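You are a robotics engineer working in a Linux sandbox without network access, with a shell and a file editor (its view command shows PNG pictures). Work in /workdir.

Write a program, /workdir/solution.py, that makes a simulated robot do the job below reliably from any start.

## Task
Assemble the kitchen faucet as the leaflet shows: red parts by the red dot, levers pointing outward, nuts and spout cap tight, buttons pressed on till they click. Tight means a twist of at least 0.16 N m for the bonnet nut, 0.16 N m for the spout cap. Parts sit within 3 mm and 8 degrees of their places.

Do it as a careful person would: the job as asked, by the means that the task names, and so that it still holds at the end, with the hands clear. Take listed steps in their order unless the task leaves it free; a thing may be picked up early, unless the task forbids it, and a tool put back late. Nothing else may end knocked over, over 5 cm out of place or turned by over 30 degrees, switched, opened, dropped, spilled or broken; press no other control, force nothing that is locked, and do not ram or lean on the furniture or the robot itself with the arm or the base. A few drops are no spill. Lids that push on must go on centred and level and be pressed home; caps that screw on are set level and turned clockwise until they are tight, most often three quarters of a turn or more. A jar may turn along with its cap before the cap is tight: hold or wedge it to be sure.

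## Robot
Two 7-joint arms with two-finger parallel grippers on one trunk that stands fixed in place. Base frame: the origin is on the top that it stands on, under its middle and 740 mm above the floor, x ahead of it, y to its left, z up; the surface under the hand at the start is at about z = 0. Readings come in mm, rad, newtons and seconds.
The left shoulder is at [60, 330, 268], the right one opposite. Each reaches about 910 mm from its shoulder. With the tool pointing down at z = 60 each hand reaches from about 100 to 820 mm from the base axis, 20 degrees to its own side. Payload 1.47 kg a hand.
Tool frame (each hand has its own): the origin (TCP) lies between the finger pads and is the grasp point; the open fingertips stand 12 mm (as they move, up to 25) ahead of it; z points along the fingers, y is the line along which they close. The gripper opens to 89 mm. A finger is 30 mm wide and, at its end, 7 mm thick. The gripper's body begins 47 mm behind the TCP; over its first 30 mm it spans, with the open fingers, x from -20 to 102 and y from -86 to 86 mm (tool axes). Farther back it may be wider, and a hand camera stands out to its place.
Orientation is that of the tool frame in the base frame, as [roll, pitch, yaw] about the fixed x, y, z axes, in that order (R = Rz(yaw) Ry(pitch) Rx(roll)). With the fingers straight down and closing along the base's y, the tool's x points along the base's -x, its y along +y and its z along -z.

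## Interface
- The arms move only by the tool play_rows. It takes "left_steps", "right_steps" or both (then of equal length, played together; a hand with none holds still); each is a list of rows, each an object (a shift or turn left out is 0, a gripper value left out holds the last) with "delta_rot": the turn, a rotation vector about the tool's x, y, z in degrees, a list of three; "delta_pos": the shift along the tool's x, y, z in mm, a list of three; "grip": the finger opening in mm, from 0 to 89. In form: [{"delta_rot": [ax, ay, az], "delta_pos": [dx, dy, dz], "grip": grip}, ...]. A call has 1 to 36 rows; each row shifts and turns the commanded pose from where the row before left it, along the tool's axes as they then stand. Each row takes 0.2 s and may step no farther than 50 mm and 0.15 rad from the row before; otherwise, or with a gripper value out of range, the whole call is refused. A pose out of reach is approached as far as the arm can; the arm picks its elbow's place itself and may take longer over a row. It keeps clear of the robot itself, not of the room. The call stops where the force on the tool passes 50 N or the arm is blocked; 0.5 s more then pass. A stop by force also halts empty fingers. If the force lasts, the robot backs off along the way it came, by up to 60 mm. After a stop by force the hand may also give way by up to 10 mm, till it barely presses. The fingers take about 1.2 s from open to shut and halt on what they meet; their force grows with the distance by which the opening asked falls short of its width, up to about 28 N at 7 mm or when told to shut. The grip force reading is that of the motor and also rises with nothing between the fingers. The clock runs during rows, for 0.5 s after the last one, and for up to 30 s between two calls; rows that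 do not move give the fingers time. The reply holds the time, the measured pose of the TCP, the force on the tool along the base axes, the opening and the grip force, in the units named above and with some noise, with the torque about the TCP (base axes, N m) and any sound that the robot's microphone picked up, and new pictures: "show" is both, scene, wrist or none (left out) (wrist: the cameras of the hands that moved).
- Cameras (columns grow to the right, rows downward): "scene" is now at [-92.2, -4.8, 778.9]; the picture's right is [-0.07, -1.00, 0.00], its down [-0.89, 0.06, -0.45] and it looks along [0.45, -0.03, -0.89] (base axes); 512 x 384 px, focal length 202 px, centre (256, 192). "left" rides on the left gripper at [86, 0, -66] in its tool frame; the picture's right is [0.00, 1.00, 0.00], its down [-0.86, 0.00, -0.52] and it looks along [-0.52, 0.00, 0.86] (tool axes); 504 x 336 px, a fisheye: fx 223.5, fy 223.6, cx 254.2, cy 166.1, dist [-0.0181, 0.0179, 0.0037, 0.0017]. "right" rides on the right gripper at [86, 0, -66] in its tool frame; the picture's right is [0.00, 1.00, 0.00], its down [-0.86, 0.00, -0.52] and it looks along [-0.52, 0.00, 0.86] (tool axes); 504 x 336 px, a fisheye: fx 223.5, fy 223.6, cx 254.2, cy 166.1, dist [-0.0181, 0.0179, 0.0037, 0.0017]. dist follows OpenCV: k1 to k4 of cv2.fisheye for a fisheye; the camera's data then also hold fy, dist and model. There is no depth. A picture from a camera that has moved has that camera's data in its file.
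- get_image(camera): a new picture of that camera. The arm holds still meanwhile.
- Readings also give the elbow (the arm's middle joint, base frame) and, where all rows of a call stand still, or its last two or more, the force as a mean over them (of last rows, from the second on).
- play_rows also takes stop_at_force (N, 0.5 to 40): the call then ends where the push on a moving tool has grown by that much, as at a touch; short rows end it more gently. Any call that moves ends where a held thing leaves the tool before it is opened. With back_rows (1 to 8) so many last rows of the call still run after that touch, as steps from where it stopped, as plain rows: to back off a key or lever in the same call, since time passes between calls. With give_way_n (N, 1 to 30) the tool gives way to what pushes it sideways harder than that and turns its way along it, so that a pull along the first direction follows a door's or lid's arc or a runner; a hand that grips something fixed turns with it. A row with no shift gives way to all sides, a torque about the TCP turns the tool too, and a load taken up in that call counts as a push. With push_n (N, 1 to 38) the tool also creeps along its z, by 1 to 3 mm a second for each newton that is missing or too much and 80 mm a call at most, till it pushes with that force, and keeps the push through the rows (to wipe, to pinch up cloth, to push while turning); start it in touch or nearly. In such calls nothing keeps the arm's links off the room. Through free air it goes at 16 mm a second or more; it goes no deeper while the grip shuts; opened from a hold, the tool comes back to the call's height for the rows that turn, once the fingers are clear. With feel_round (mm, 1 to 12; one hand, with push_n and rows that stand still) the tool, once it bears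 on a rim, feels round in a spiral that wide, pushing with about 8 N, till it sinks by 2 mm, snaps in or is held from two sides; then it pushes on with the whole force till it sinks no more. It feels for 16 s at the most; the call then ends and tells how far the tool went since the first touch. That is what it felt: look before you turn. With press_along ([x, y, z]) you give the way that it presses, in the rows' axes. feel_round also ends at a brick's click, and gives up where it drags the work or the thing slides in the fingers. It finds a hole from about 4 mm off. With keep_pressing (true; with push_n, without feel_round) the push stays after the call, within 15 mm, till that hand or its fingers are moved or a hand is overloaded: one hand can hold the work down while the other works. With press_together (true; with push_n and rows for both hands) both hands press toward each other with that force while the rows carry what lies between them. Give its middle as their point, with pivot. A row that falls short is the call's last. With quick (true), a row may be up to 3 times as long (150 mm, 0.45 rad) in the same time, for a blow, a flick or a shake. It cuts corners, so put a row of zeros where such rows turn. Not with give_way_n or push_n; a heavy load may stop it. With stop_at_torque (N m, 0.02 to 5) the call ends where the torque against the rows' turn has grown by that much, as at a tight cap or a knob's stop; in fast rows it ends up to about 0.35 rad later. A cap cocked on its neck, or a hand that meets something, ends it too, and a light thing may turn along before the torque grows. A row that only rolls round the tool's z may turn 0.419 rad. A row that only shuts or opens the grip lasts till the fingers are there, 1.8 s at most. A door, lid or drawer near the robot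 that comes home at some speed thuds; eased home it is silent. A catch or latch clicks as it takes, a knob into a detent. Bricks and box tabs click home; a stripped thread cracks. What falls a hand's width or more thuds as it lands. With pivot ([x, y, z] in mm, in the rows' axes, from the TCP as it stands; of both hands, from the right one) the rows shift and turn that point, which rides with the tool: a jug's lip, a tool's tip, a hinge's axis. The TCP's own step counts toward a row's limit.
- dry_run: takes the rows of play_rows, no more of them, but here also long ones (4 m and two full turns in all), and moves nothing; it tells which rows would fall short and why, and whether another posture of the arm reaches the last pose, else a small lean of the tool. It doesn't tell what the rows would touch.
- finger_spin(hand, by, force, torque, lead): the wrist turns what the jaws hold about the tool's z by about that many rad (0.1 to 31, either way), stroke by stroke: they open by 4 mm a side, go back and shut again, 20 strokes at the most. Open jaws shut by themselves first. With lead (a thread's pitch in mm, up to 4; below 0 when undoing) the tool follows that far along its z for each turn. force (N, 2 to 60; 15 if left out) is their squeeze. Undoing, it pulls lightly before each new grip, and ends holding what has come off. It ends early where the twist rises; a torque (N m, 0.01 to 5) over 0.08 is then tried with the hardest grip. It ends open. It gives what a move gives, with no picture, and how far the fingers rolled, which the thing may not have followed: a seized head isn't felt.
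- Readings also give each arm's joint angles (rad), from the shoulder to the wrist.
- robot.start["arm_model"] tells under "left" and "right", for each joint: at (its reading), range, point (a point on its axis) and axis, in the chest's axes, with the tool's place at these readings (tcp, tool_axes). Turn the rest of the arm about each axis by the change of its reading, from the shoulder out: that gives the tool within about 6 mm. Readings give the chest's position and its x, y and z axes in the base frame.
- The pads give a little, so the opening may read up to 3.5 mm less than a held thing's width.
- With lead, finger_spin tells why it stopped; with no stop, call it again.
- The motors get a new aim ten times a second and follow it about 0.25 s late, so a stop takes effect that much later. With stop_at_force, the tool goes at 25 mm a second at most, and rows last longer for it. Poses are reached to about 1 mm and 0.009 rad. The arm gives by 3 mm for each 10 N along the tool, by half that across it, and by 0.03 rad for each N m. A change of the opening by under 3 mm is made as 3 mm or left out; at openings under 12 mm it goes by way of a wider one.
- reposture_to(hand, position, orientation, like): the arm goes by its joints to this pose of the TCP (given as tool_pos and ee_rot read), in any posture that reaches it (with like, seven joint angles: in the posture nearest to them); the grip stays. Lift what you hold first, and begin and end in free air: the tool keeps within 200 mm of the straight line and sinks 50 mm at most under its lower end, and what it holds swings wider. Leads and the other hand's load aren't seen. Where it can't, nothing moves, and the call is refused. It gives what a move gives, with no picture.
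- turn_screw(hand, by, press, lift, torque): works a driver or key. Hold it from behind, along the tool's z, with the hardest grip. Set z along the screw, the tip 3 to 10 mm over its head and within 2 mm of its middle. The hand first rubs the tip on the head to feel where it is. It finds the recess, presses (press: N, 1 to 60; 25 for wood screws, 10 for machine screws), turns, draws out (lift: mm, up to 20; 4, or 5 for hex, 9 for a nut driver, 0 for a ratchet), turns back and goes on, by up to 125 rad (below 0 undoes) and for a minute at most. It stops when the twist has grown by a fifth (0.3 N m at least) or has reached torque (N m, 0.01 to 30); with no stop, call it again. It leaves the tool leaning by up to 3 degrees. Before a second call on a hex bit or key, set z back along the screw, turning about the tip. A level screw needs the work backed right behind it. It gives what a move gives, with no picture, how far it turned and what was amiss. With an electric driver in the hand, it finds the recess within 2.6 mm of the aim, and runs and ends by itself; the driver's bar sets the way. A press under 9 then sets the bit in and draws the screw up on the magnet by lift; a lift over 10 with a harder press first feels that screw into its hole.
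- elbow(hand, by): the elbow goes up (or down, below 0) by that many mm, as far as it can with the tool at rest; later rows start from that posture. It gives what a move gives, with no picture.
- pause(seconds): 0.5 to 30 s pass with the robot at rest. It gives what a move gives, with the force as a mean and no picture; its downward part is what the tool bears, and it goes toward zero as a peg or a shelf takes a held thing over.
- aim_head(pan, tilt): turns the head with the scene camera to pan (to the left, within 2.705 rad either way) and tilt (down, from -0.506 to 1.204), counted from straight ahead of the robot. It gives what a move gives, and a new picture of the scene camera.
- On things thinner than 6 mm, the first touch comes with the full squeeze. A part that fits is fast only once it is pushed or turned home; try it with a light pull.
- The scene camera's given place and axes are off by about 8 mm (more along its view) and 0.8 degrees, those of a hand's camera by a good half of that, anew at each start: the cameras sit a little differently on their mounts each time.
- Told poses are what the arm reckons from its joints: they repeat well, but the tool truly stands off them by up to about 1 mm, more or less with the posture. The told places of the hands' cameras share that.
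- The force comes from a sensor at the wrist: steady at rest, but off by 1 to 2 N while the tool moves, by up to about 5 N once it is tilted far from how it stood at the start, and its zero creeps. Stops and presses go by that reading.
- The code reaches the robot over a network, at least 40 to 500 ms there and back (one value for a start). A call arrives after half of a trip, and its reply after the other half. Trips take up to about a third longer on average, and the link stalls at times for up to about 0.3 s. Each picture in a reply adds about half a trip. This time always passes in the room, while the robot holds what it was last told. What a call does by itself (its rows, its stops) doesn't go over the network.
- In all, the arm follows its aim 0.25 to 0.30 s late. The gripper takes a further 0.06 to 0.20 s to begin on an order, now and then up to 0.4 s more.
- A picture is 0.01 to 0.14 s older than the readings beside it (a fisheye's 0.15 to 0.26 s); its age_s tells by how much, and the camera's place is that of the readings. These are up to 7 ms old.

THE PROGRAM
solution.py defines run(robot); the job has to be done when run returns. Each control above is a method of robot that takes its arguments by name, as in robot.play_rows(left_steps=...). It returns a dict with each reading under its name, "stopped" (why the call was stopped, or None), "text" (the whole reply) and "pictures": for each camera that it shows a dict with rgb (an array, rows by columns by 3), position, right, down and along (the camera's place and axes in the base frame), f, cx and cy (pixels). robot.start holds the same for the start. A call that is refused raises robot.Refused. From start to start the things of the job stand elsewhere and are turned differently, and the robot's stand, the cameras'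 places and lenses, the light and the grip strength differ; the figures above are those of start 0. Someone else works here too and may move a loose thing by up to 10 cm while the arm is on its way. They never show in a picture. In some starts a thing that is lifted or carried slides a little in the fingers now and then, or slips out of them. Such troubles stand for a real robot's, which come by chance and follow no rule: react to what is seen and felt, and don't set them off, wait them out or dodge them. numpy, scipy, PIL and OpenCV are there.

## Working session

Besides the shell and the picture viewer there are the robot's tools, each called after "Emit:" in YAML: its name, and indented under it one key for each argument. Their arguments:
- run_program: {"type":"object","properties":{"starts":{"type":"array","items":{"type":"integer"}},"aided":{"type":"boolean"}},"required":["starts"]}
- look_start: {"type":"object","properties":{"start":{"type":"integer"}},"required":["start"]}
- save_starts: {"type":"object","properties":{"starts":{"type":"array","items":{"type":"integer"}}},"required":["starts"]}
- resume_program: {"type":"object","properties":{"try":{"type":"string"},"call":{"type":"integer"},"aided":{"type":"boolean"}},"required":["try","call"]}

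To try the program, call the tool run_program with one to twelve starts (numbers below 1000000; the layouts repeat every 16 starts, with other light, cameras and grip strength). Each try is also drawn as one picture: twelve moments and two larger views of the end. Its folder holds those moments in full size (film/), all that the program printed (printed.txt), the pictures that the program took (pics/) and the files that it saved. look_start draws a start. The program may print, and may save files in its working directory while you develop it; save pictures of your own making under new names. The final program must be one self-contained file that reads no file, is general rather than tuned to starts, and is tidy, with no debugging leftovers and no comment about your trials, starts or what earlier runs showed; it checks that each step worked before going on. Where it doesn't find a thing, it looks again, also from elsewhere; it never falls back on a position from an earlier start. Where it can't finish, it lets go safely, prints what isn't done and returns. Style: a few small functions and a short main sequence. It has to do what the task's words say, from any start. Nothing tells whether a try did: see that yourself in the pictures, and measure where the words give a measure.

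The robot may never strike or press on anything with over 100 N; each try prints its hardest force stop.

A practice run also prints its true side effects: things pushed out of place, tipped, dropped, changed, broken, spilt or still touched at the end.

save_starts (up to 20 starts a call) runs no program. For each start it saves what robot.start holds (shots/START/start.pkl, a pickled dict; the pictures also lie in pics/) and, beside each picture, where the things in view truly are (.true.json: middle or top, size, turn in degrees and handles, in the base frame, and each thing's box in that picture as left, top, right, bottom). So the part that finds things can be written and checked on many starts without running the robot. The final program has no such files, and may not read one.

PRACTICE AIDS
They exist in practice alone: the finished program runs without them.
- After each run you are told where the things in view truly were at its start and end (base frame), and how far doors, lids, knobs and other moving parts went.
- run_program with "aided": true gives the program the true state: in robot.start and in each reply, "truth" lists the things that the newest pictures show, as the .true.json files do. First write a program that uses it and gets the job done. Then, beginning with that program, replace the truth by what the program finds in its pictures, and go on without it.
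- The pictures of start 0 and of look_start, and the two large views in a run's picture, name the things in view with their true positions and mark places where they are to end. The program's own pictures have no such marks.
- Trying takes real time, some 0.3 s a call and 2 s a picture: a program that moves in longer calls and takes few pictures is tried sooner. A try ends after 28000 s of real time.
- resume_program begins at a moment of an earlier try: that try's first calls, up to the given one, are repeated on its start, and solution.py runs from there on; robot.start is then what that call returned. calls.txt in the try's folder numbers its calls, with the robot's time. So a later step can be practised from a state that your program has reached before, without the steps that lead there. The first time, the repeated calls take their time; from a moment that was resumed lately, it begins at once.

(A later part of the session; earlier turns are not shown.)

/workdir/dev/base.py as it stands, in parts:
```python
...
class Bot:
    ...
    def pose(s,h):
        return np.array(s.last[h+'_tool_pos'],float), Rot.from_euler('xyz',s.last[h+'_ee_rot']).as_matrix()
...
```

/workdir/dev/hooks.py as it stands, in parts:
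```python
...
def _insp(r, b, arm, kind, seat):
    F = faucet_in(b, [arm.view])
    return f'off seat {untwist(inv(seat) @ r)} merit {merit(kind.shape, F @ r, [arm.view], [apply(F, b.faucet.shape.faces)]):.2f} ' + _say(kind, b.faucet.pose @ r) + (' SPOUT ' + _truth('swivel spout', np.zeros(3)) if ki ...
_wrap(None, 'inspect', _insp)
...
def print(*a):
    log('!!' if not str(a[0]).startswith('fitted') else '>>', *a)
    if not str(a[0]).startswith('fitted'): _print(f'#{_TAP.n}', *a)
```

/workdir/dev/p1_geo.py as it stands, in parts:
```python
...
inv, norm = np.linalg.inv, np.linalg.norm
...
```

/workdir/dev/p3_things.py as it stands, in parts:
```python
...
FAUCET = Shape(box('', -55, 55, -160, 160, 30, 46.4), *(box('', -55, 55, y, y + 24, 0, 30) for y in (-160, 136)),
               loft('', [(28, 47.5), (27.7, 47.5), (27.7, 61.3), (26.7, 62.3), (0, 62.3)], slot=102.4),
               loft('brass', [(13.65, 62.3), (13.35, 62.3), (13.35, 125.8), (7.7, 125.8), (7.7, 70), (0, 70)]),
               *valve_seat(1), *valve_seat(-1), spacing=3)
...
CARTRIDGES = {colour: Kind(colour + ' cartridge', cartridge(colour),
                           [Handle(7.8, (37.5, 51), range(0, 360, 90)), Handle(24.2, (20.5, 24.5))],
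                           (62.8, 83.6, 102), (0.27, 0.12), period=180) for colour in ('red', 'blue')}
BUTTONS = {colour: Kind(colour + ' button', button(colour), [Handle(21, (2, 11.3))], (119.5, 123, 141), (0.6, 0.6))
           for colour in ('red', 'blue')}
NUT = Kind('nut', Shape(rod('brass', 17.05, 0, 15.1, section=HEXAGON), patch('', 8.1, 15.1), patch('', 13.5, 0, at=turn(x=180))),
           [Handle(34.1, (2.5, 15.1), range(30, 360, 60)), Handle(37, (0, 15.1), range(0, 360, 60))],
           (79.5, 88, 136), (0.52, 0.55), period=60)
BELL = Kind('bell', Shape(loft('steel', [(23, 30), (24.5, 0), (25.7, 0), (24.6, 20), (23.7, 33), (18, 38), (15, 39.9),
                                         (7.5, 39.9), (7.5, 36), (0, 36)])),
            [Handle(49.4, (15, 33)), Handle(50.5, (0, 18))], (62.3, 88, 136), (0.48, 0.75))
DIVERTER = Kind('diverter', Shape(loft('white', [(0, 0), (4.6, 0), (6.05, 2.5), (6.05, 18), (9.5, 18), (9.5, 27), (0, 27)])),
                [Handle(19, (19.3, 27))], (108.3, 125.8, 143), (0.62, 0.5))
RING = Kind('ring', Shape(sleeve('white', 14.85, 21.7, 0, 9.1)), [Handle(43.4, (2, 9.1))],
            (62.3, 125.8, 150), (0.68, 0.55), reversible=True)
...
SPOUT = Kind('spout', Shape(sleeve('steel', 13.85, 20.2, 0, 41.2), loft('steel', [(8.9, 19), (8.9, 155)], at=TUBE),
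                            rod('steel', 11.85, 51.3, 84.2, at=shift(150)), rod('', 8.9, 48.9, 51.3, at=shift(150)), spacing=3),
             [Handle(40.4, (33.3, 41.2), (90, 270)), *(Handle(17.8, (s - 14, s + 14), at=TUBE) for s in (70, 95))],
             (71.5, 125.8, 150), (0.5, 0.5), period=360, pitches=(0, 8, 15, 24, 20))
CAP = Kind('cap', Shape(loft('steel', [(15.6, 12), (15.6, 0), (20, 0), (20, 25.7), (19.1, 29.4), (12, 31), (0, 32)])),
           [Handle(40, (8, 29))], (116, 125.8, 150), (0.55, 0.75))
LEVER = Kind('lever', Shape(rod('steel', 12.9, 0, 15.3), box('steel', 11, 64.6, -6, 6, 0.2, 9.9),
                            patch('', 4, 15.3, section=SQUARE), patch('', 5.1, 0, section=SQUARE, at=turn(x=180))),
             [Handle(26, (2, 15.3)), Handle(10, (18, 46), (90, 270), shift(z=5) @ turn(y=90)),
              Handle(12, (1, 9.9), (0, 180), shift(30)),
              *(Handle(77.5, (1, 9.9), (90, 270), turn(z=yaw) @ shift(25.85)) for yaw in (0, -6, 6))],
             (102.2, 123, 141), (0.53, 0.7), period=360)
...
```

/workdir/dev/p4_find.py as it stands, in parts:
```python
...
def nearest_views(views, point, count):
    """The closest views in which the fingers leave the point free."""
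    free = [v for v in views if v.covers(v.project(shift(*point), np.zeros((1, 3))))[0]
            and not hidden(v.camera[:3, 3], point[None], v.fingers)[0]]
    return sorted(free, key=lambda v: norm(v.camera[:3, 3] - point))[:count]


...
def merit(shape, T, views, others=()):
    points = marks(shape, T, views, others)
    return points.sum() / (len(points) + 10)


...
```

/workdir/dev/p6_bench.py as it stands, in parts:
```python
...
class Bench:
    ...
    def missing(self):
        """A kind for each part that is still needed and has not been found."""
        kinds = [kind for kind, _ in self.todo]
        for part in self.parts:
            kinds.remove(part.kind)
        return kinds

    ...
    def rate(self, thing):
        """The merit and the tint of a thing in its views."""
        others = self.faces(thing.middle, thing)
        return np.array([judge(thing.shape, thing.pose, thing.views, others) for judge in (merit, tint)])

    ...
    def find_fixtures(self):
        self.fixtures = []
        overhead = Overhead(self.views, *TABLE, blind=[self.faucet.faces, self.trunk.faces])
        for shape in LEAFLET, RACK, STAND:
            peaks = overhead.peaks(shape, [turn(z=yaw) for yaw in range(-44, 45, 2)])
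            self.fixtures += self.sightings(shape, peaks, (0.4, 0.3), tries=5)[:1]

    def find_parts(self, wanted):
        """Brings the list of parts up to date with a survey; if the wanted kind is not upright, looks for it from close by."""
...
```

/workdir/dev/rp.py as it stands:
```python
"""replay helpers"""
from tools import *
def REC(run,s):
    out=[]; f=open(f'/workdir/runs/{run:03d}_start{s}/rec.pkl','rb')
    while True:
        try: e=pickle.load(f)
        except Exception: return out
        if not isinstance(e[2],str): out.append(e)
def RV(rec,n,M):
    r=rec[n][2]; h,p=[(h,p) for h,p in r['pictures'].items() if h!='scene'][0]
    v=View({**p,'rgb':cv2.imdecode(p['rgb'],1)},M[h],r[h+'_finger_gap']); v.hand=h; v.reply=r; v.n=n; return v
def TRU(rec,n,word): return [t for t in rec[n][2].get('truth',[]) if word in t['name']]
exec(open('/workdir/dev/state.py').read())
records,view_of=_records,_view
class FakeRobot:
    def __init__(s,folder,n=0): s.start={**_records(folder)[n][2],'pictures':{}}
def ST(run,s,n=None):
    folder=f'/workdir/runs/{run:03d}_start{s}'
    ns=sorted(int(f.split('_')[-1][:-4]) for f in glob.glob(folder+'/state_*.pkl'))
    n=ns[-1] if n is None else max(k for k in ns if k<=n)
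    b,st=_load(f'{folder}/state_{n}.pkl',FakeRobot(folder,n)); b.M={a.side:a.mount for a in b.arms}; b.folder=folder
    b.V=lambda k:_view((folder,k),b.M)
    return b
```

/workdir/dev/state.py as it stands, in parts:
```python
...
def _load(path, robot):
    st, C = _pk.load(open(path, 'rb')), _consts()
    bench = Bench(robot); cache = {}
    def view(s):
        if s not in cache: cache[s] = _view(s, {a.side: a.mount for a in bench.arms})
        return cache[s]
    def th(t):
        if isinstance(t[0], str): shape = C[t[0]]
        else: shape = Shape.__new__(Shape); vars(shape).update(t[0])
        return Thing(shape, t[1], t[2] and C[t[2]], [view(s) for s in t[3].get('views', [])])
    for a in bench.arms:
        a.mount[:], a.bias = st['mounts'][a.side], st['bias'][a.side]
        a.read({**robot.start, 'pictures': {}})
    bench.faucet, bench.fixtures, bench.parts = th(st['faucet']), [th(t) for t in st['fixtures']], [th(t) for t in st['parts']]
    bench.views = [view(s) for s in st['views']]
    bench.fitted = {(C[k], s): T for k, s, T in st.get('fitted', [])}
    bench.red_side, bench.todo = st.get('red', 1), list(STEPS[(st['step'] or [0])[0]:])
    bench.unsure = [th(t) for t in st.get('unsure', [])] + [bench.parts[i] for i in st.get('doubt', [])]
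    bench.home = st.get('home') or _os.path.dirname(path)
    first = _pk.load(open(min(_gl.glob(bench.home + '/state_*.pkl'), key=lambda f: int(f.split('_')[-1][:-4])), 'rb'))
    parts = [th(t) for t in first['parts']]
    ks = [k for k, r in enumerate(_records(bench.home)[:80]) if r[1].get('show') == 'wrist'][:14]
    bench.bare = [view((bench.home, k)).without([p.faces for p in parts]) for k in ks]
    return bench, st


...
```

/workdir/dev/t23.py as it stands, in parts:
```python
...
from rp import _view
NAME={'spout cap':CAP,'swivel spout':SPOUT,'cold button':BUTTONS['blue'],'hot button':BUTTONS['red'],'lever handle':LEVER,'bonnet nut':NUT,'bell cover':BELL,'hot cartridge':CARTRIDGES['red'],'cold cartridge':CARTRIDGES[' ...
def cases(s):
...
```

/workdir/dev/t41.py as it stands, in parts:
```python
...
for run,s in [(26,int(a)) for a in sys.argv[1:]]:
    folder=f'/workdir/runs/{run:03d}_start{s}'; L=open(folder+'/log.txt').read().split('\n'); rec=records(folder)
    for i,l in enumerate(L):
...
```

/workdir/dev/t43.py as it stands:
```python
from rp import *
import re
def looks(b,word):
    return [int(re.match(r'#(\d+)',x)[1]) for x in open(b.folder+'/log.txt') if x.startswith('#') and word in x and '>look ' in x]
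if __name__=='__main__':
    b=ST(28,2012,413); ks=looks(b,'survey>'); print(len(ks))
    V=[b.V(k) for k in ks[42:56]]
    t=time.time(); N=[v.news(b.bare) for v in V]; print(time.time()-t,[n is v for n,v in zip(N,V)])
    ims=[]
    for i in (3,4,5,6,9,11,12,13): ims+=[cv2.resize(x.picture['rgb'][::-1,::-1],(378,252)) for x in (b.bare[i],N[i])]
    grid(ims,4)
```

```bash
cd /workdir/dev; cat > t48.py <<'E'
"""regression: fixtures + parts on recorded first surveys"""
from t43 import *
NAME={'spout cap':CAP,'swivel spout':SPOUT,'cold button':BUTTONS['blue'],'hot button':BUTTONS['red'],'lever handle':LEVER,'bonnet nut':NUT,'bell cover':BELL,'hot cartridge':CARTRIDGES['red'],'cold cartridge':CARTRIDGES['blue'],'spray diverter':DIVERTER,'bearing ring':RING}
for a in sys.argv[1:]:
    run,s=map(int,a.split(':')); folder=f'/workdir/runs/{run:03d}_start{s}'
    n=min(int(f.split('_')[-1][:-4]) for f in glob.glob(folder+'/state_*.pkl'))
    b=ST(run,s,n); rec=records(folder); sv=looks(b,'survey>')[:14]; cl=looks(b,'study_faucet>')
    truth={}
    for k in sv:
        for t in rec[k][2].get('truth',[]):
            if t['name'] in NAME: truth[t['name'],tuple(np.int32(np.round(np.array(t['centre'])/8)))]=t
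    old=b.fixtures; b.parts=[]; b.bare=[]; b.views=[b.V(k) for k in sv]; t0=time.time()
    fm=merit(FAUCET,b.faucet.pose,nearest_views(b.views,b.faucet.pose[:3,3],5))
    b.find_fixtures(); b.views+=[b.V(k) for k in cl]; b.find_parts(None)
    print(a,f'{time.time()-t0:.0f}s faucet {fm:.2f} fixtures',[(round(b.rate(f)[0],2),round(min(norm(f.middle-o.middle) for o in old))) for f in b.fixtures],len(old),'missing',[k.name for k in b.missing()])
    print('   ',' '.join(f"{p.kind.name.replace('cartridge','c').replace('button','b').replace(' ','')}:{b.rate(p)[0]:.2f}/{min(norm(p.middle-t['centre']) for t in truth.values() if NAME[t['name']] is p.kind):.0f}" for p in b.parts),flush=True)
    records.__defaults__[0].clear()
E
export OMP_NUM_THREADS=1; (python3 t48.py 28:2000 28:2003 28:2006 28:2012 28:2013 28:2015 28:2002 > o1.txt 2>&1 &) ; python3 t48.py 28:2011 26:1 26:7 26:10 26:14 26:2 26:11 > o2.txt 2>&1; sleep 20; cat o1.txt o2.txt | sed 's/np.float64//g'; grep -n "least\b" p3_things.py | head -3
```

```text
28:2000 51s faucet 0.74 fixtures [((0.57), 37), ((0.92), 0), ((0.71), 0)] 3 missing []
    ring:0.90/1 diverter:0.75/1 redb:0.86/0 blueb:0.86/1 lever:0.73/1 lever:0.75/1 nut:0.84/1 nut:0.82/1 spout:0.72/2 bell:0.73/1 bell:0.69/1 cap:0.71/1 redc:0.45/0 bluec:0.62/0
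28:2003 53s faucet 0.73 fixtures [((0.88), 1), ((0.92), 1), ((0.7), 1)] 3 missing []
    ring:0.93/1 diverter:0.74/1 redb:0.83/2 blueb:0.83/1 lever:0.78/1 lever:0.78/1 nut:0.81/1 nut:0.81/1 spout:0.73/2 bell:0.69/1 bell:0.70/1 cap:0.78/1 redc:0.53/0 bluec:0.47/1
28:2006 56s faucet 0.75 fixtures [((0.89), 1), ((0.92), 0), ((0.73), 0)] 3 missing []
    ring:0.85/1 diverter:0.75/1 redb:0.87/1 blueb:0.83/1 lever:0.73/1 lever:0.60/1 nut:0.82/1 nut:0.80/1 spout:0.62/1 bell:0.65/1 bell:0.67/1 cap:0.72/1 redc:0.55/0 bluec:0.51/0
28:2012 50s faucet 0.71 fixtures [((0.94), 0), ((0.93), 1), ((0.7), 1)] 3 missing []
    ring:0.84/1 diverter:0.74/1 redb:0.81/1 blueb:0.82/1 lever:0.76/1 lever:0.69/0 nut:0.81/1 nut:0.79/1 spout:0.73/0 bell:0.74/1 bell:0.74/1 cap:0.74/1 redc:0.50/0 bluec:0.42/1
28:2013 49s faucet 0.76 fixtures [((0.95), 0), ((0.9), 0), ((0.71), 0)] 3 missing []
    ring:0.83/1 diverter:0.89/1 redb:0.85/1 blueb:0.84/1 lever:0.73/2 lever:0.73/1 nut:0.78/2 nut:0.78/1 spout:0.74/2 bell:0.72/1 bell:0.61/1 cap:0.73/1 redc:0.63/1 bluec:0.46/1
28:2015 51s faucet 0.76 fixtures [((0.93), 1), ((0.92), 0), ((0.73), 0)] 3 missing []
    ring:0.91/1 diverter:0.64/1 redb:0.85/1 blueb:0.82/1 lever:0.77/1 lever:0.61/2 nut:0.82/1 nut:0.78/1 spout:0.70/2 bell:0.67/1 bell:0.68/1 cap:0.74/1 redc:0.51/1 bluec:0.48/1
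28:2002 53s faucet 0.76 fixtures [((0.93), 1), ((0.92), 1), ((0.72), 1)] 3 missing []
    ring:0.90/1 diverter:0.79/1 redb:0.87/1 blueb:0.82/1 lever:0.74/1 lever:0.58/0 nut:0.80/1 nut:0.84/1 spout:0.65/2 bell:0.68/1 bell:0.65/0 cap:0.65/0 redc:0.51/1 bluec:0.54/0
28:2011 54s faucet 0.74 fixtures [((0.89), 0), ((0.91), 0), ((0.62), 0)] 3 missing ['spout']
    ring:0.86/1 diverter:0.81/1 redb:0.86/1 blueb:0.88/1 lever:0.79/2 lever:0.77/1 nut:0.82/2 nut:0.81/1 bell:0.67/0 bell:0.72/1 cap:0.76/1 redc:0.64/1 bluec:0.39/1
26:1 52s faucet 0.73 fixtures [((0.93), 1), ((0.92), 1), ((0.74), 0)] 3 missing ['lever']
    ring:0.87/1 diverter:0.71/1 redb:0.85/1 blueb:0.85/1 lever:0.79/1 nut:0.84/1 nut:0.72/1 spout:0.70/2 bell:0.68/1 bell:0.69/1 cap:0.71/0 redc:0.60/0 bluec:0.48/0
26:7 53s faucet 0.76 fixtures [((0.95), 1), ((0.92), 1), ((0.73), 1)] 3 missing []
    ring:0.89/1 diverter:0.62/1 redb:0.87/2 blueb:0.81/1 lever:0.82/2 lever:0.61/1 nut:0.84/2 nut:0.76/1 spout:0.74/1 bell:0.68/1 bell:0.69/1 cap:0.81/2 redc:0.52/0 bluec:0.59/1
26:10 49s faucet 0.73 fixtures [((0.94), 0), ((0.92), 0), ((0.71), 0)] 3 missing ['lever']
    ring:0.90/1 diverter:0.74/1 redb:0.84/1 blueb:0.82/1 lever:0.79/1 nut:0.81/1 nut:0.83/1 spout:0.70/1 bell:0.71/1 bell:0.71/1 cap:0.74/1 redc:0.56/1 bluec:0.38/0
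26:14 49s faucet 0.72 fixtures [((0.92), 0), ((0.9), 0), ((0.7), 0)] 3 missing []
    ring:0.80/1 diverter:0.62/1 redb:0.84/1 blueb:0.80/1 lever:0.75/2 lever:0.82/1 nut:0.81/1 nut:0.78/2 spout:0.65/2 bell:0.65/1 bell:0.66/1 cap:0.71/2 redc:0.53/1 bluec:0.43/1
26:2 53s faucet 0.74 fixtures [((0.89), 1), ((0.92), 2), ((0.68), 2)] 3 missing []
    ring:0.89/2 diverter:0.74/1 redb:0.85/1 blueb:0.81/0 lever:0.71/1 lever:0.64/1 nut:0.76/1 nut:0.80/1 spout:0.68/3 bell:0.69/1 bell:0.63/1 cap:0.69/0 redc:0.44/1 bluec:0.52/1
26:11 53s faucet 0.73 fixtures [((0.5), 2), ((0.9), 0), ((0.63), 0)] 3 missing ['spout']
    ring:0.86/1 diverter:0.82/1 redb:0.84/2 blueb:0.86/1 lever:0.78/2 lever:0.74/2 nut:0.79/1 nut:0.78/2 bell:0.65/1 bell:0.64/1 cap:0.67/1 redc:0.59/1 bluec:0.36/1
73:    least: the merit and the tint from which on it counts as seen.
79:    def __init__(self, name, shape, handles, heights, least, period=0, pitches=(0,), reversible=False):
80:        self.name, self.shape, self.handles, self.least, self.period = name, shape, handles, least, period
```

```bash
cd /workdir/dev; ls; wc -l p*.py; cat mk.sh
```

```text
M0.pkl
ba.py
base.py
cal0.pkl
cal1.pkl
cal10.pkl
cal11.pkl
cal12.pkl
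cal13.pkl
cal14.pkl
cal15.pkl
cal2.pkl
cal3.pkl
cal4.pkl
cal5.pkl
cal6.pkl
cal7.pkl
cal8.pkl
cal9.pkl
cand0.pkl
cand1.pkl
cand10.pkl
cand11.pkl
cand12.pkl
cand13.pkl
cand14.pkl
cand15.pkl
cand2.pkl
cand3.pkl
cand4.pkl
cand5.pkl
cand6.pkl
cand7.pkl
cand8.pkl
cand9.pkl
col.pkl
core0.py
data.py
e1.py
e2.py
e3.py
e4.py
e5.py
e6.py
ed.py
exper.py
fallen1600.pkl
fallen1607.pkl
final_027.py
fur0.pkl
fur1.pkl
fur10.pkl
fur11.pkl
fur12.pkl
fur13.pkl
fur14.pkl
fur15.pkl
fur2.pkl
fur3.pkl
fur4.pkl
fur5.pkl
fur6.pkl
fur7.pkl
fur8.pkl
fur9.pkl
g1.py
hooks.py
known1600.pkl
known1607.pkl
lay.py
lg
m.png
m2.png
m3.png
mk.sh
mon.txt
mont.py
o1.txt
o2.txt
p1_geo.py
p2_view.py
p3_things.py
p4_find.py
p5_arm.py
p6_bench.py
p7_take.py
p8_fit.py
resumed.py
rp.py
s1.py
s2.py
sm
sp0.pkl
sp1.pkl
sp10.pkl
sp11.pkl
sp12.pkl
sp13.pkl
sp14.pkl
sp15.pkl
sp2.pkl
sp3.pkl
sp4.pkl
sp5.pkl
sp6.pkl
sp7.pkl
sp8.pkl
sp9.pkl
state.py
suffix.py
t1.py
t10.py
t11.py
t12.py
t13.py
t14.py
t15.py
t16.py
t17.py
t18.py
t19.py
t2.py
t20.py
t21.py
t22.py
t23.py
t24.py
t25.py
t26.py
t27.py
t28.py
t29.py
t3.py
t30.py
t31.py
t32.py
t33.py
t34.py
t35.py
t36.py
t37.py
t38.py
t39.py
t4.py
t40.py
t41.py
t42.py
t43.py
t44.py
t45.py
t46.py
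t47.py
t48.py
t5.py
t6.py
t7.py
t8.py
t9.py
tools.py
v1
vis.py
w1.py
w2.py
w3.py
world0.pkl
world1.pkl
world10.pkl
world11.pkl
world12.pkl
world13.pkl
world14.pkl
world15.pkl
world2.pkl
world3.pkl
world4.pkl
world5.pkl
world6.pkl
world7.pkl
world8.pkl
world9.pkl
  154 p1_geo.py
  180 p2_view.py
  128 p3_things.py
  118 p4_find.py
  187 p5_arm.py
  309 p6_bench.py
  245 p7_take.py
  238 p8_fit.py
 1559 total
#!/bin/bash
cd /workdir
python3 - "$1" <<'P'
import glob,sys
s='\n\n\n'.join(open(f).read().strip('\n') for f in sorted(glob.glob('dev/p[1-8]_*.py')))+'\n'
open('solution.py','w').write(s if sys.argv[1]=='final' else s+open('dev/suffix.py').read())
P
python3 -c "exec(open('solution.py').read())" && wc solution.py
```

```bash
cd /workdir/dev; cat p1_*.py p2_*.py
```

```text
"""Assembles the kitchen faucet: finds the parts with the hand cameras and fits them in the leaflet's order."""
from collections import namedtuple
from copy import copy
from functools import lru_cache
from heapq import heappop, heappush
from itertools import islice, product

import cv2
import numpy as np
from scipy.optimize import least_squares
from scipy.spatial import cKDTree
from scipy.spatial.transform import Rotation

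# ---------------------------------------------------------------- poses (4 x 4, mm and degrees)


def shift(x=0.0, y=0.0, z=0.0):
    T = np.eye(4)
    T[:3, 3] = x, y, z
    return T


def twist(v):
    """Poses from [shift, rotation vector] in the last axis of v."""
    v = np.asarray(v, float)
    T = np.zeros(v.shape[:-1] + (4, 4))
    T[..., :3, :3] = Rotation.from_rotvec(v[..., 3:], degrees=True).as_matrix()
    T[..., :3, 3], T[..., 3, 3] = v[..., :3], 1
    return T


def turn(x=0.0, y=0.0, z=0.0):
    return twist([0, 0, 0, x, y, z])


def untwist(T):
    return np.r_[T[:3, 3], Rotation.from_matrix(T[:3, :3]).as_rotvec(degrees=True)]


def apply(T, points):
    return points @ np.swapaxes(T[..., :3, :3], -1, -2) + T[..., None, :3, 3]


def place_of(T, point):
    return T[:3, :3] @ point + T[:3, 3]


def unit(v):
    return v / (np.linalg.norm(v, axis=-1, keepdims=True) + 1e-9)


def heading(v):
    return np.degrees(np.arctan2(v[1], v[0]))


def lean_of(axis):
    """The angle between an axis and the vertical."""
    return np.degrees(np.arccos(np.clip(axis[2], -1, 1)))


inv, norm = np.linalg.inv, np.linalg.norm
RANDOM = np.random.default_rng(0)
CROWDED = 1.3

# ---------------------------------------------------------------- shapes


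def polygon(count):
    a = (np.arange(count) + 0.5) * 2 * np.pi / count
    return np.c_[np.cos(a), np.sin(a)]


ROUND, SQUARE, HEXAGON = polygon(24), polygon(4) * 2 ** 0.5, polygon(6) / 0.75 ** 0.5


def loft(colour, profile, section=ROUND, slot=0.0, at=np.eye(4)):
    """A surface through rings of (radius, height) with that cross section, drawn apart along y by slot."""
    rings = [np.c_[r * section + [0, slot] * np.sign(section), np.full(len(section), z)] for r, z in profile]
    return colour, apply(at, np.array(rings))


def rod(colour, radius, z0, z1, **form):
    return loft(colour, [(0, z0), (radius, z0), (radius, z1), (0, z1)], **form)


def box(colour, x0, x1, y0, y1, z0, z1, at=np.eye(4)):
    middle = at @ shift((x0 + x1) / 2, (y0 + y1) / 2)
    return rod(colour, (x1 - x0) / 2, z0, z1, section=SQUARE * [1, (y1 - y0) / (x1 - x0)], at=middle)


def edge_samples(rings, spacing):
    """Points along a loft's edges, each with its direction and the normals of both faces."""
    ahead = np.roll(rings, -1, 1)
    normal = unit(np.cross(ahead[:-1] - rings[1:], ahead[1:] - rings[:-1]))
    padded = np.concatenate([normal[:1], normal, normal[-1:]])
    hoops = np.stack([rings, ahead, padded[:-1], padded[1:]], 2)
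    ribs = np.stack([rings[:-1], rings[1:], normal, np.roll(normal, 1, 1)], 2)
    for a, b, left, right in np.concatenate([hoops, ribs]).reshape(-1, 4, 3):
        count = int(np.ceil(norm(b - a) / spacing - 0.05)) if left @ right < 0.9999 else 0
        for f in (np.arange(count) + 0.5) / max(count, 1):
            yield a + f * (b - a), unit(b - a), left, right


class Shape:
    """A thing's surface: as coloured triangles, as the edges that a camera may see, and as points to keep off."""

    def __init__(self, *lofts, spacing=2.0):
        faces, colours = [], []
        for colour, rings in lofts:
            ahead = np.roll(rings, -1, 1)
            for corners in (rings[:-1], ahead[:-1], ahead[1:]), (rings[:-1], ahead[1:], rings[1:]):
                faces += list(np.stack(corners, 2).reshape(-1, 3, 3))
            colours += [colour] * (len(faces) - len(colours))
        faces = np.array(faces)
        area = norm(np.cross(faces[:, 1] - faces[:, 0], faces[:, 2] - faces[:, 0]), axis=1) / 2
        self.faces, self.colours, self.area = faces[area > 0.01], np.array(colours)[area > 0.01], area[area > 0.01]
        self.edges = np.array([e for _, rings in lofts for e in edge_samples(rings, spacing)])
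        picked = np.searchsorted(np.cumsum(area), np.arange(1, area.sum(), 4 * spacing ** 2))
        inside = np.einsum('ij,ijk->ik', RANDOM.dirichlet([1, 1, 1], len(picked)), faces[picked])
        self.points = np.concatenate([self.edges[:, 0], inside])
        self.middle = (self.points.min(0) + self.points.max(0)) / 2

    def joined(self, other, T):
        """This shape with the other one added at T."""
        whole, edges = copy(self), other.edges @ T[:3, :3].T
        edges[:, 0] += T[:3, 3]
        for name, more in dict(faces=apply(T, other.faces), points=apply(T, other.points), edges=edges,
                               colours=other.colours, area=other.area).items():
            setattr(whole, name, np.concatenate([getattr(self, name), more]))
        return whole

    def outline(self, eye, others=()):
        """The silhouette and crease points seen from eye, with their directions; thinned where they crowd together."""
        point, _, left, right = self.edges.transpose(1, 0, 2)
        a, b = ((eye - point) * left).sum(1) > 0, ((eye - point) * right).sum(1) > 0
        edges = self.edges[(a != b) | (a & ((left * right).sum(1) < 0.6))]
        lifted = edges[:, 0] + 0.15 * unit(edges[:, 2] + edges[:, 3])
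        edges = edges[~hidden(eye, lifted, np.concatenate([self.faces, *others]))]
        keep = np.ones(len(edges), bool)
        for i, j in sorted(cKDTree(unit(edges[:, 0] - eye) * norm(self.middle - eye)).query_pairs(CROWDED)):
            keep[j] &= not keep[i]
        return edges[keep, :2]


def hidden(eye, points, faces):
    """Which points lie behind one of the triangles."""
    a, b, c = (faces - eye).transpose(1, 0, 2)
    sides = np.array([np.cross(b, c), np.cross(c, a), np.cross(a, b)])
    volume, rays = (a * sides[0]).sum(1), np.float32(points - eye)
    sides = np.float32(sides[:, volume < -1e-6] / volume[volume < -1e-6, None]).transpose(0, 2, 1)
    shares = (some @ sides for some in np.array_split(rays, len(rays) // 100 + 1))
    return np.concatenate([((u >= 0) & (v >= 0) & (w >= 0) & (u + v + w > 1.001)).any(1) for u, v, w in shares])


# ---------------------------------------------------------------- pictures

MOUNT = shift(86.4, 0, -66.4) @ turn(y=-31.13) @ turn(z=90)


def fingertip(gap):
    """How far the fingertips stand ahead of the tool's origin."""
    return np.sqrt(55 ** 2 - ((gap - 18) / 2) ** 2) - 29.7


def finger_faces(gap):
    """Triangles that enclose what the hand camera sees of its own gripper, in the tool frame."""
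    y, tip = gap / 2, fingertip(gap)
    side = [box('', -16, 16, y - 0.7, y + 9, tip - 45, tip + 1), box('', -17, 17, y, y + 30, tip - 70, tip - 36)]
    side = Shape(*side, spacing=100).faces
    return np.concatenate([side, apply(turn(z=180), side)])


def slope_of(rgb):
    """The change of each colour along the columns and rows, as a share of the brightness around."""
    level = 32 * (cv2.GaussianBlur(rgb.mean(2), (0, 0), 4)[..., None] + 40)
    return np.dstack([cv2.Scharr(rgb, -1, 1, 0), cv2.Scharr(rgb, -1, 0, 1)]) / level


def grain_of(slope):
    """The edges' normals as vectors at twice their angle: near 1 long on an edge, near 0 elsewhere."""
    gx, gy = slope[..., :3], slope[..., 3:]
    grain = np.dstack([(gx * gx - gy * gy).mean(2), 2 * (gx * gy).mean(2)])
    return grain / (norm(grain, axis=2, keepdims=True) + 0.025 ** 2)


class View:
    """A picture from a hand camera; mount is that camera's own correction, shared by its views."""

    def __init__(self, picture, mount, gap):
        self.picture, self.mount, self.told = picture, mount, np.eye(4)
        self.told[:3] = np.transpose([picture[k] for k in ('right', 'down', 'along', 'position')])
        self.tool = self.told @ inv(MOUNT)
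        self.fingers = apply(self.tool, finger_faces(gap))
        self.grey = np.median(picture['rgb'][20:230, 100:400], (0, 1)) + 5

    @property
    def rgb(self):
        return cv2.GaussianBlur(np.float32(self.picture['rgb']), (0, 0), 0.7)

    @property
    @lru_cache(6)
    def slope(self):
        return slope_of(self.rgb)

    @property
    @lru_cache(10)
    def grain(self):
        return grain_of(self.slope)

    @property
    def camera(self):
        return self.told @ self.mount

    def pixels(self, points):
        """Where points given in the camera's frame show in the picture."""
        p = self.picture
        r = norm(points[..., :2], axis=-1) + 1e-9
        a = np.arctan2(r, points[..., 2])
        a = a * np.polyval([*p['dist'][::-1], 1], a * a)
        return points[..., :2] * (a / r)[..., None] * [p['f'], p['fy']] + [p['cx'], p['cy']]

    def project(self, T, points):
        return self.pixels(apply(inv(self.camera) @ T, points))

    def covers(self, uv):
        u, v = uv[..., 0] - self.picture['cx'], uv[..., 1] - self.picture['cy']
        return (np.hypot(u, v) < 243) & (v > -162) & (v < 128)

    def mask(self, others=()):
        """The pixels that the fingers or the other triangles take up."""
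        mask = np.zeros(self.picture['rgb'].shape[:2], np.uint8)
        faces = apply(inv(self.camera), np.concatenate([self.fingers, *others]))
        faces = faces[(faces[..., 2] > 0).any(1)]
        rims = faces[:, :, None] + (np.roll(faces, -1, 1) - faces)[:, :, None] * np.arange(6)[:, None] / 6
        for rim in np.int32(np.round(self.pixels(rims.reshape(-1, 18, 3)))):
            cv2.fillPoly(mask, [rim], 255)
        return cv2.dilate(mask, np.ones((5, 5)))

    def showing(self, rgb):
        view = copy(self)
        view.picture = {**self.picture, 'rgb': np.uint8(rgb)}
        return view

    def without(self, things):
        """This view with the things, each given by its triangles, painted out."""
        mask = cv2.dilate(self.mask(things) & ~self.mask(), np.ones((3, 3)))
        return self.showing(cv2.inpaint(np.ascontiguousarray(self.picture['rgb']), mask, 3, cv2.INPAINT_TELEA))

    def news(self, earlier):
        """This view with only what has changed, if one of the earlier views is from the same place."""
        for view in earlier:
            if all(abs(untwist(inv(view.told) @ self.told)) < (4, 4, 4, 1, 1, 1)):
                now, then, near = self.rgb / self.grey, view.rgb / view.grey, np.ones((5, 5))
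                changed = np.maximum(now - cv2.dilate(then, near), cv2.erode(then, near) - now).max(2) > 0.25
                share = cv2.GaussianBlur(cv2.dilate(np.float32(changed), np.ones((15, 15))), (0, 0), 3)[..., None]
                return self.showing(share * self.picture['rgb'] + (1 - share) * (self.grey - 5))
        return self

    def outline(self, shape, T, others=()):
        """The edge points of shape at T that this picture should show, with their directions."""
        back = inv(T)
        edges = shape.outline((back @ self.camera)[:3, 3], [apply(back, f) for f in (self.fingers, *others)])
        return edges[self.covers(self.project(T, edges[:, 0]))]

    def trace(self, T, edges):
        """The pixels of edge points, and the unit normals of the edges there."""
        uv = self.project(T, edges[:, 0])
        along = unit(self.project(T, edges[:, 0] + edges[:, 1]) - uv)
        return uv, along[..., ::-1] * [1, -1]


def sample(image, uv):
    if not uv.size:
        return np.zeros(uv.shape[:-1] + image.shape[2:])
    flat = np.float32(uv).reshape(-1, uv.shape[-2] if uv.ndim > 2 else 1, 2)
    return cv2.remap(image, flat, None, cv2.INTER_LINEAR).reshape(uv.shape[:-1] + image.shape[2:])


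def agreement(view, T, edges):
    """For each edge point and pose: 1 where the picture has an edge running the same way, -1 across."""
    uv, n = view.trace(T, edges)
    grain = sample(view.grain, uv)
    return grain[..., 0] * (n[..., 0] ** 2 - n[..., 1] ** 2) + grain[..., 1] * 2 * n[..., 0] * n[..., 1]


def nearest_edges(view, T, edges, reach):
    """For each edge point: the pixel of the picture's edge close by, its normal, and a weight."""
    uv, n = view.trace(T, edges)
    steps = np.arange(-reach - 1, reach + 1.1, 0.5)
    slope = sample(view.slope, uv[:, None] + steps[:, None] * n[:, None])
    across = norm(slope[..., :3] * n[:, None, :1] + slope[..., 3:] * n[:, None, 1:], axis=-1)
    purity = (across / (norm(slope, axis=-1) + 1e-9))[:, 1:-1] ** 4
    before, here, after = across[:, :-2], across[:, 1:-1], across[:, 2:]
    merit = (here >= before) * (here > after) * purity * here / (here + 0.06)
    best = np.arange(len(uv)), (merit * np.exp(-(steps[1:-1] / reach) ** 2)).argmax(1)
    peak = steps[1:-1][best[1]] + np.clip((after - before) / (4 * abs(2 * here - before - after) + 1e-9), -0.25, 0.25)[best]
    return uv + peak[:, None] * n, n, merit[best]


def adjust(shape, views, pose_in, count, reaches=(4, 3, 2, 1.5), others=()):
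    """Finds the count numbers x (each about 1 in size) with which shape at pose_in(x, view) fits the pictures."""
    x = np.zeros(count)
    for reach in reaches:
        edges = [view.outline(shape, pose_in(x, view), others) for view in views]
        found = [nearest_edges(view, pose_in(x, view), e, reach) for view, e in zip(views, edges)]

        def misfit(x):
            miss = [(((view.project(pose_in(x, view), e[:, 0]) - uv) * n).sum(1), weight)
                    for view, e, (uv, n, weight) in zip(views, edges, found)]
            return np.concatenate([x] + [m * np.sqrt(w / (1 + abs(m) * 4 / reach) ** 1.5) for m, w in miss])

        x = least_squares(misfit, x, xtol=1e-3, ftol=1e-4, max_nfev=12).x
    return x


def refine(shape, T, views, spread, frame=None, **options):
    """The pose near T that fits best; spread says how far it may shift along and turn about the frame's axes."""
    frame = shift(*place_of(T, shape.middle)) if frame is None else frame
    free = np.diag(spread)[np.flatnonzero(spread)]

    def pose_in(x, view=None):
        return frame @ twist(x @ free) @ inv(frame) @ T

    return pose_in(adjust(shape, views, pose_in, len(free), **options))


def seek(shape, T, views, spread, frame=None, others=()):
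    """Like refine, but first tries many poses up to twice the spread away."""
    frame = shift(*place_of(T, shape.middle)) if frame is None else frame
    steps = RANDOM.uniform(-2, 2, (3000, 6)) * (np.array(spread) > 0)
    poses = frame @ twist(steps * spread) @ inv(frame) @ T
    marks = np.concatenate([agreement(view, poses, view.outline(shape, T, others)) for view in views], 1)
    best = poses[np.argmax(marks.sum(1) / (marks.shape[1] + 1) - 0.005 * (steps ** 2).sum(1))]
    return refine(shape, best, views, np.minimum(spread, 2), frame, others=others, reaches=(3, 2, 1.5))
```

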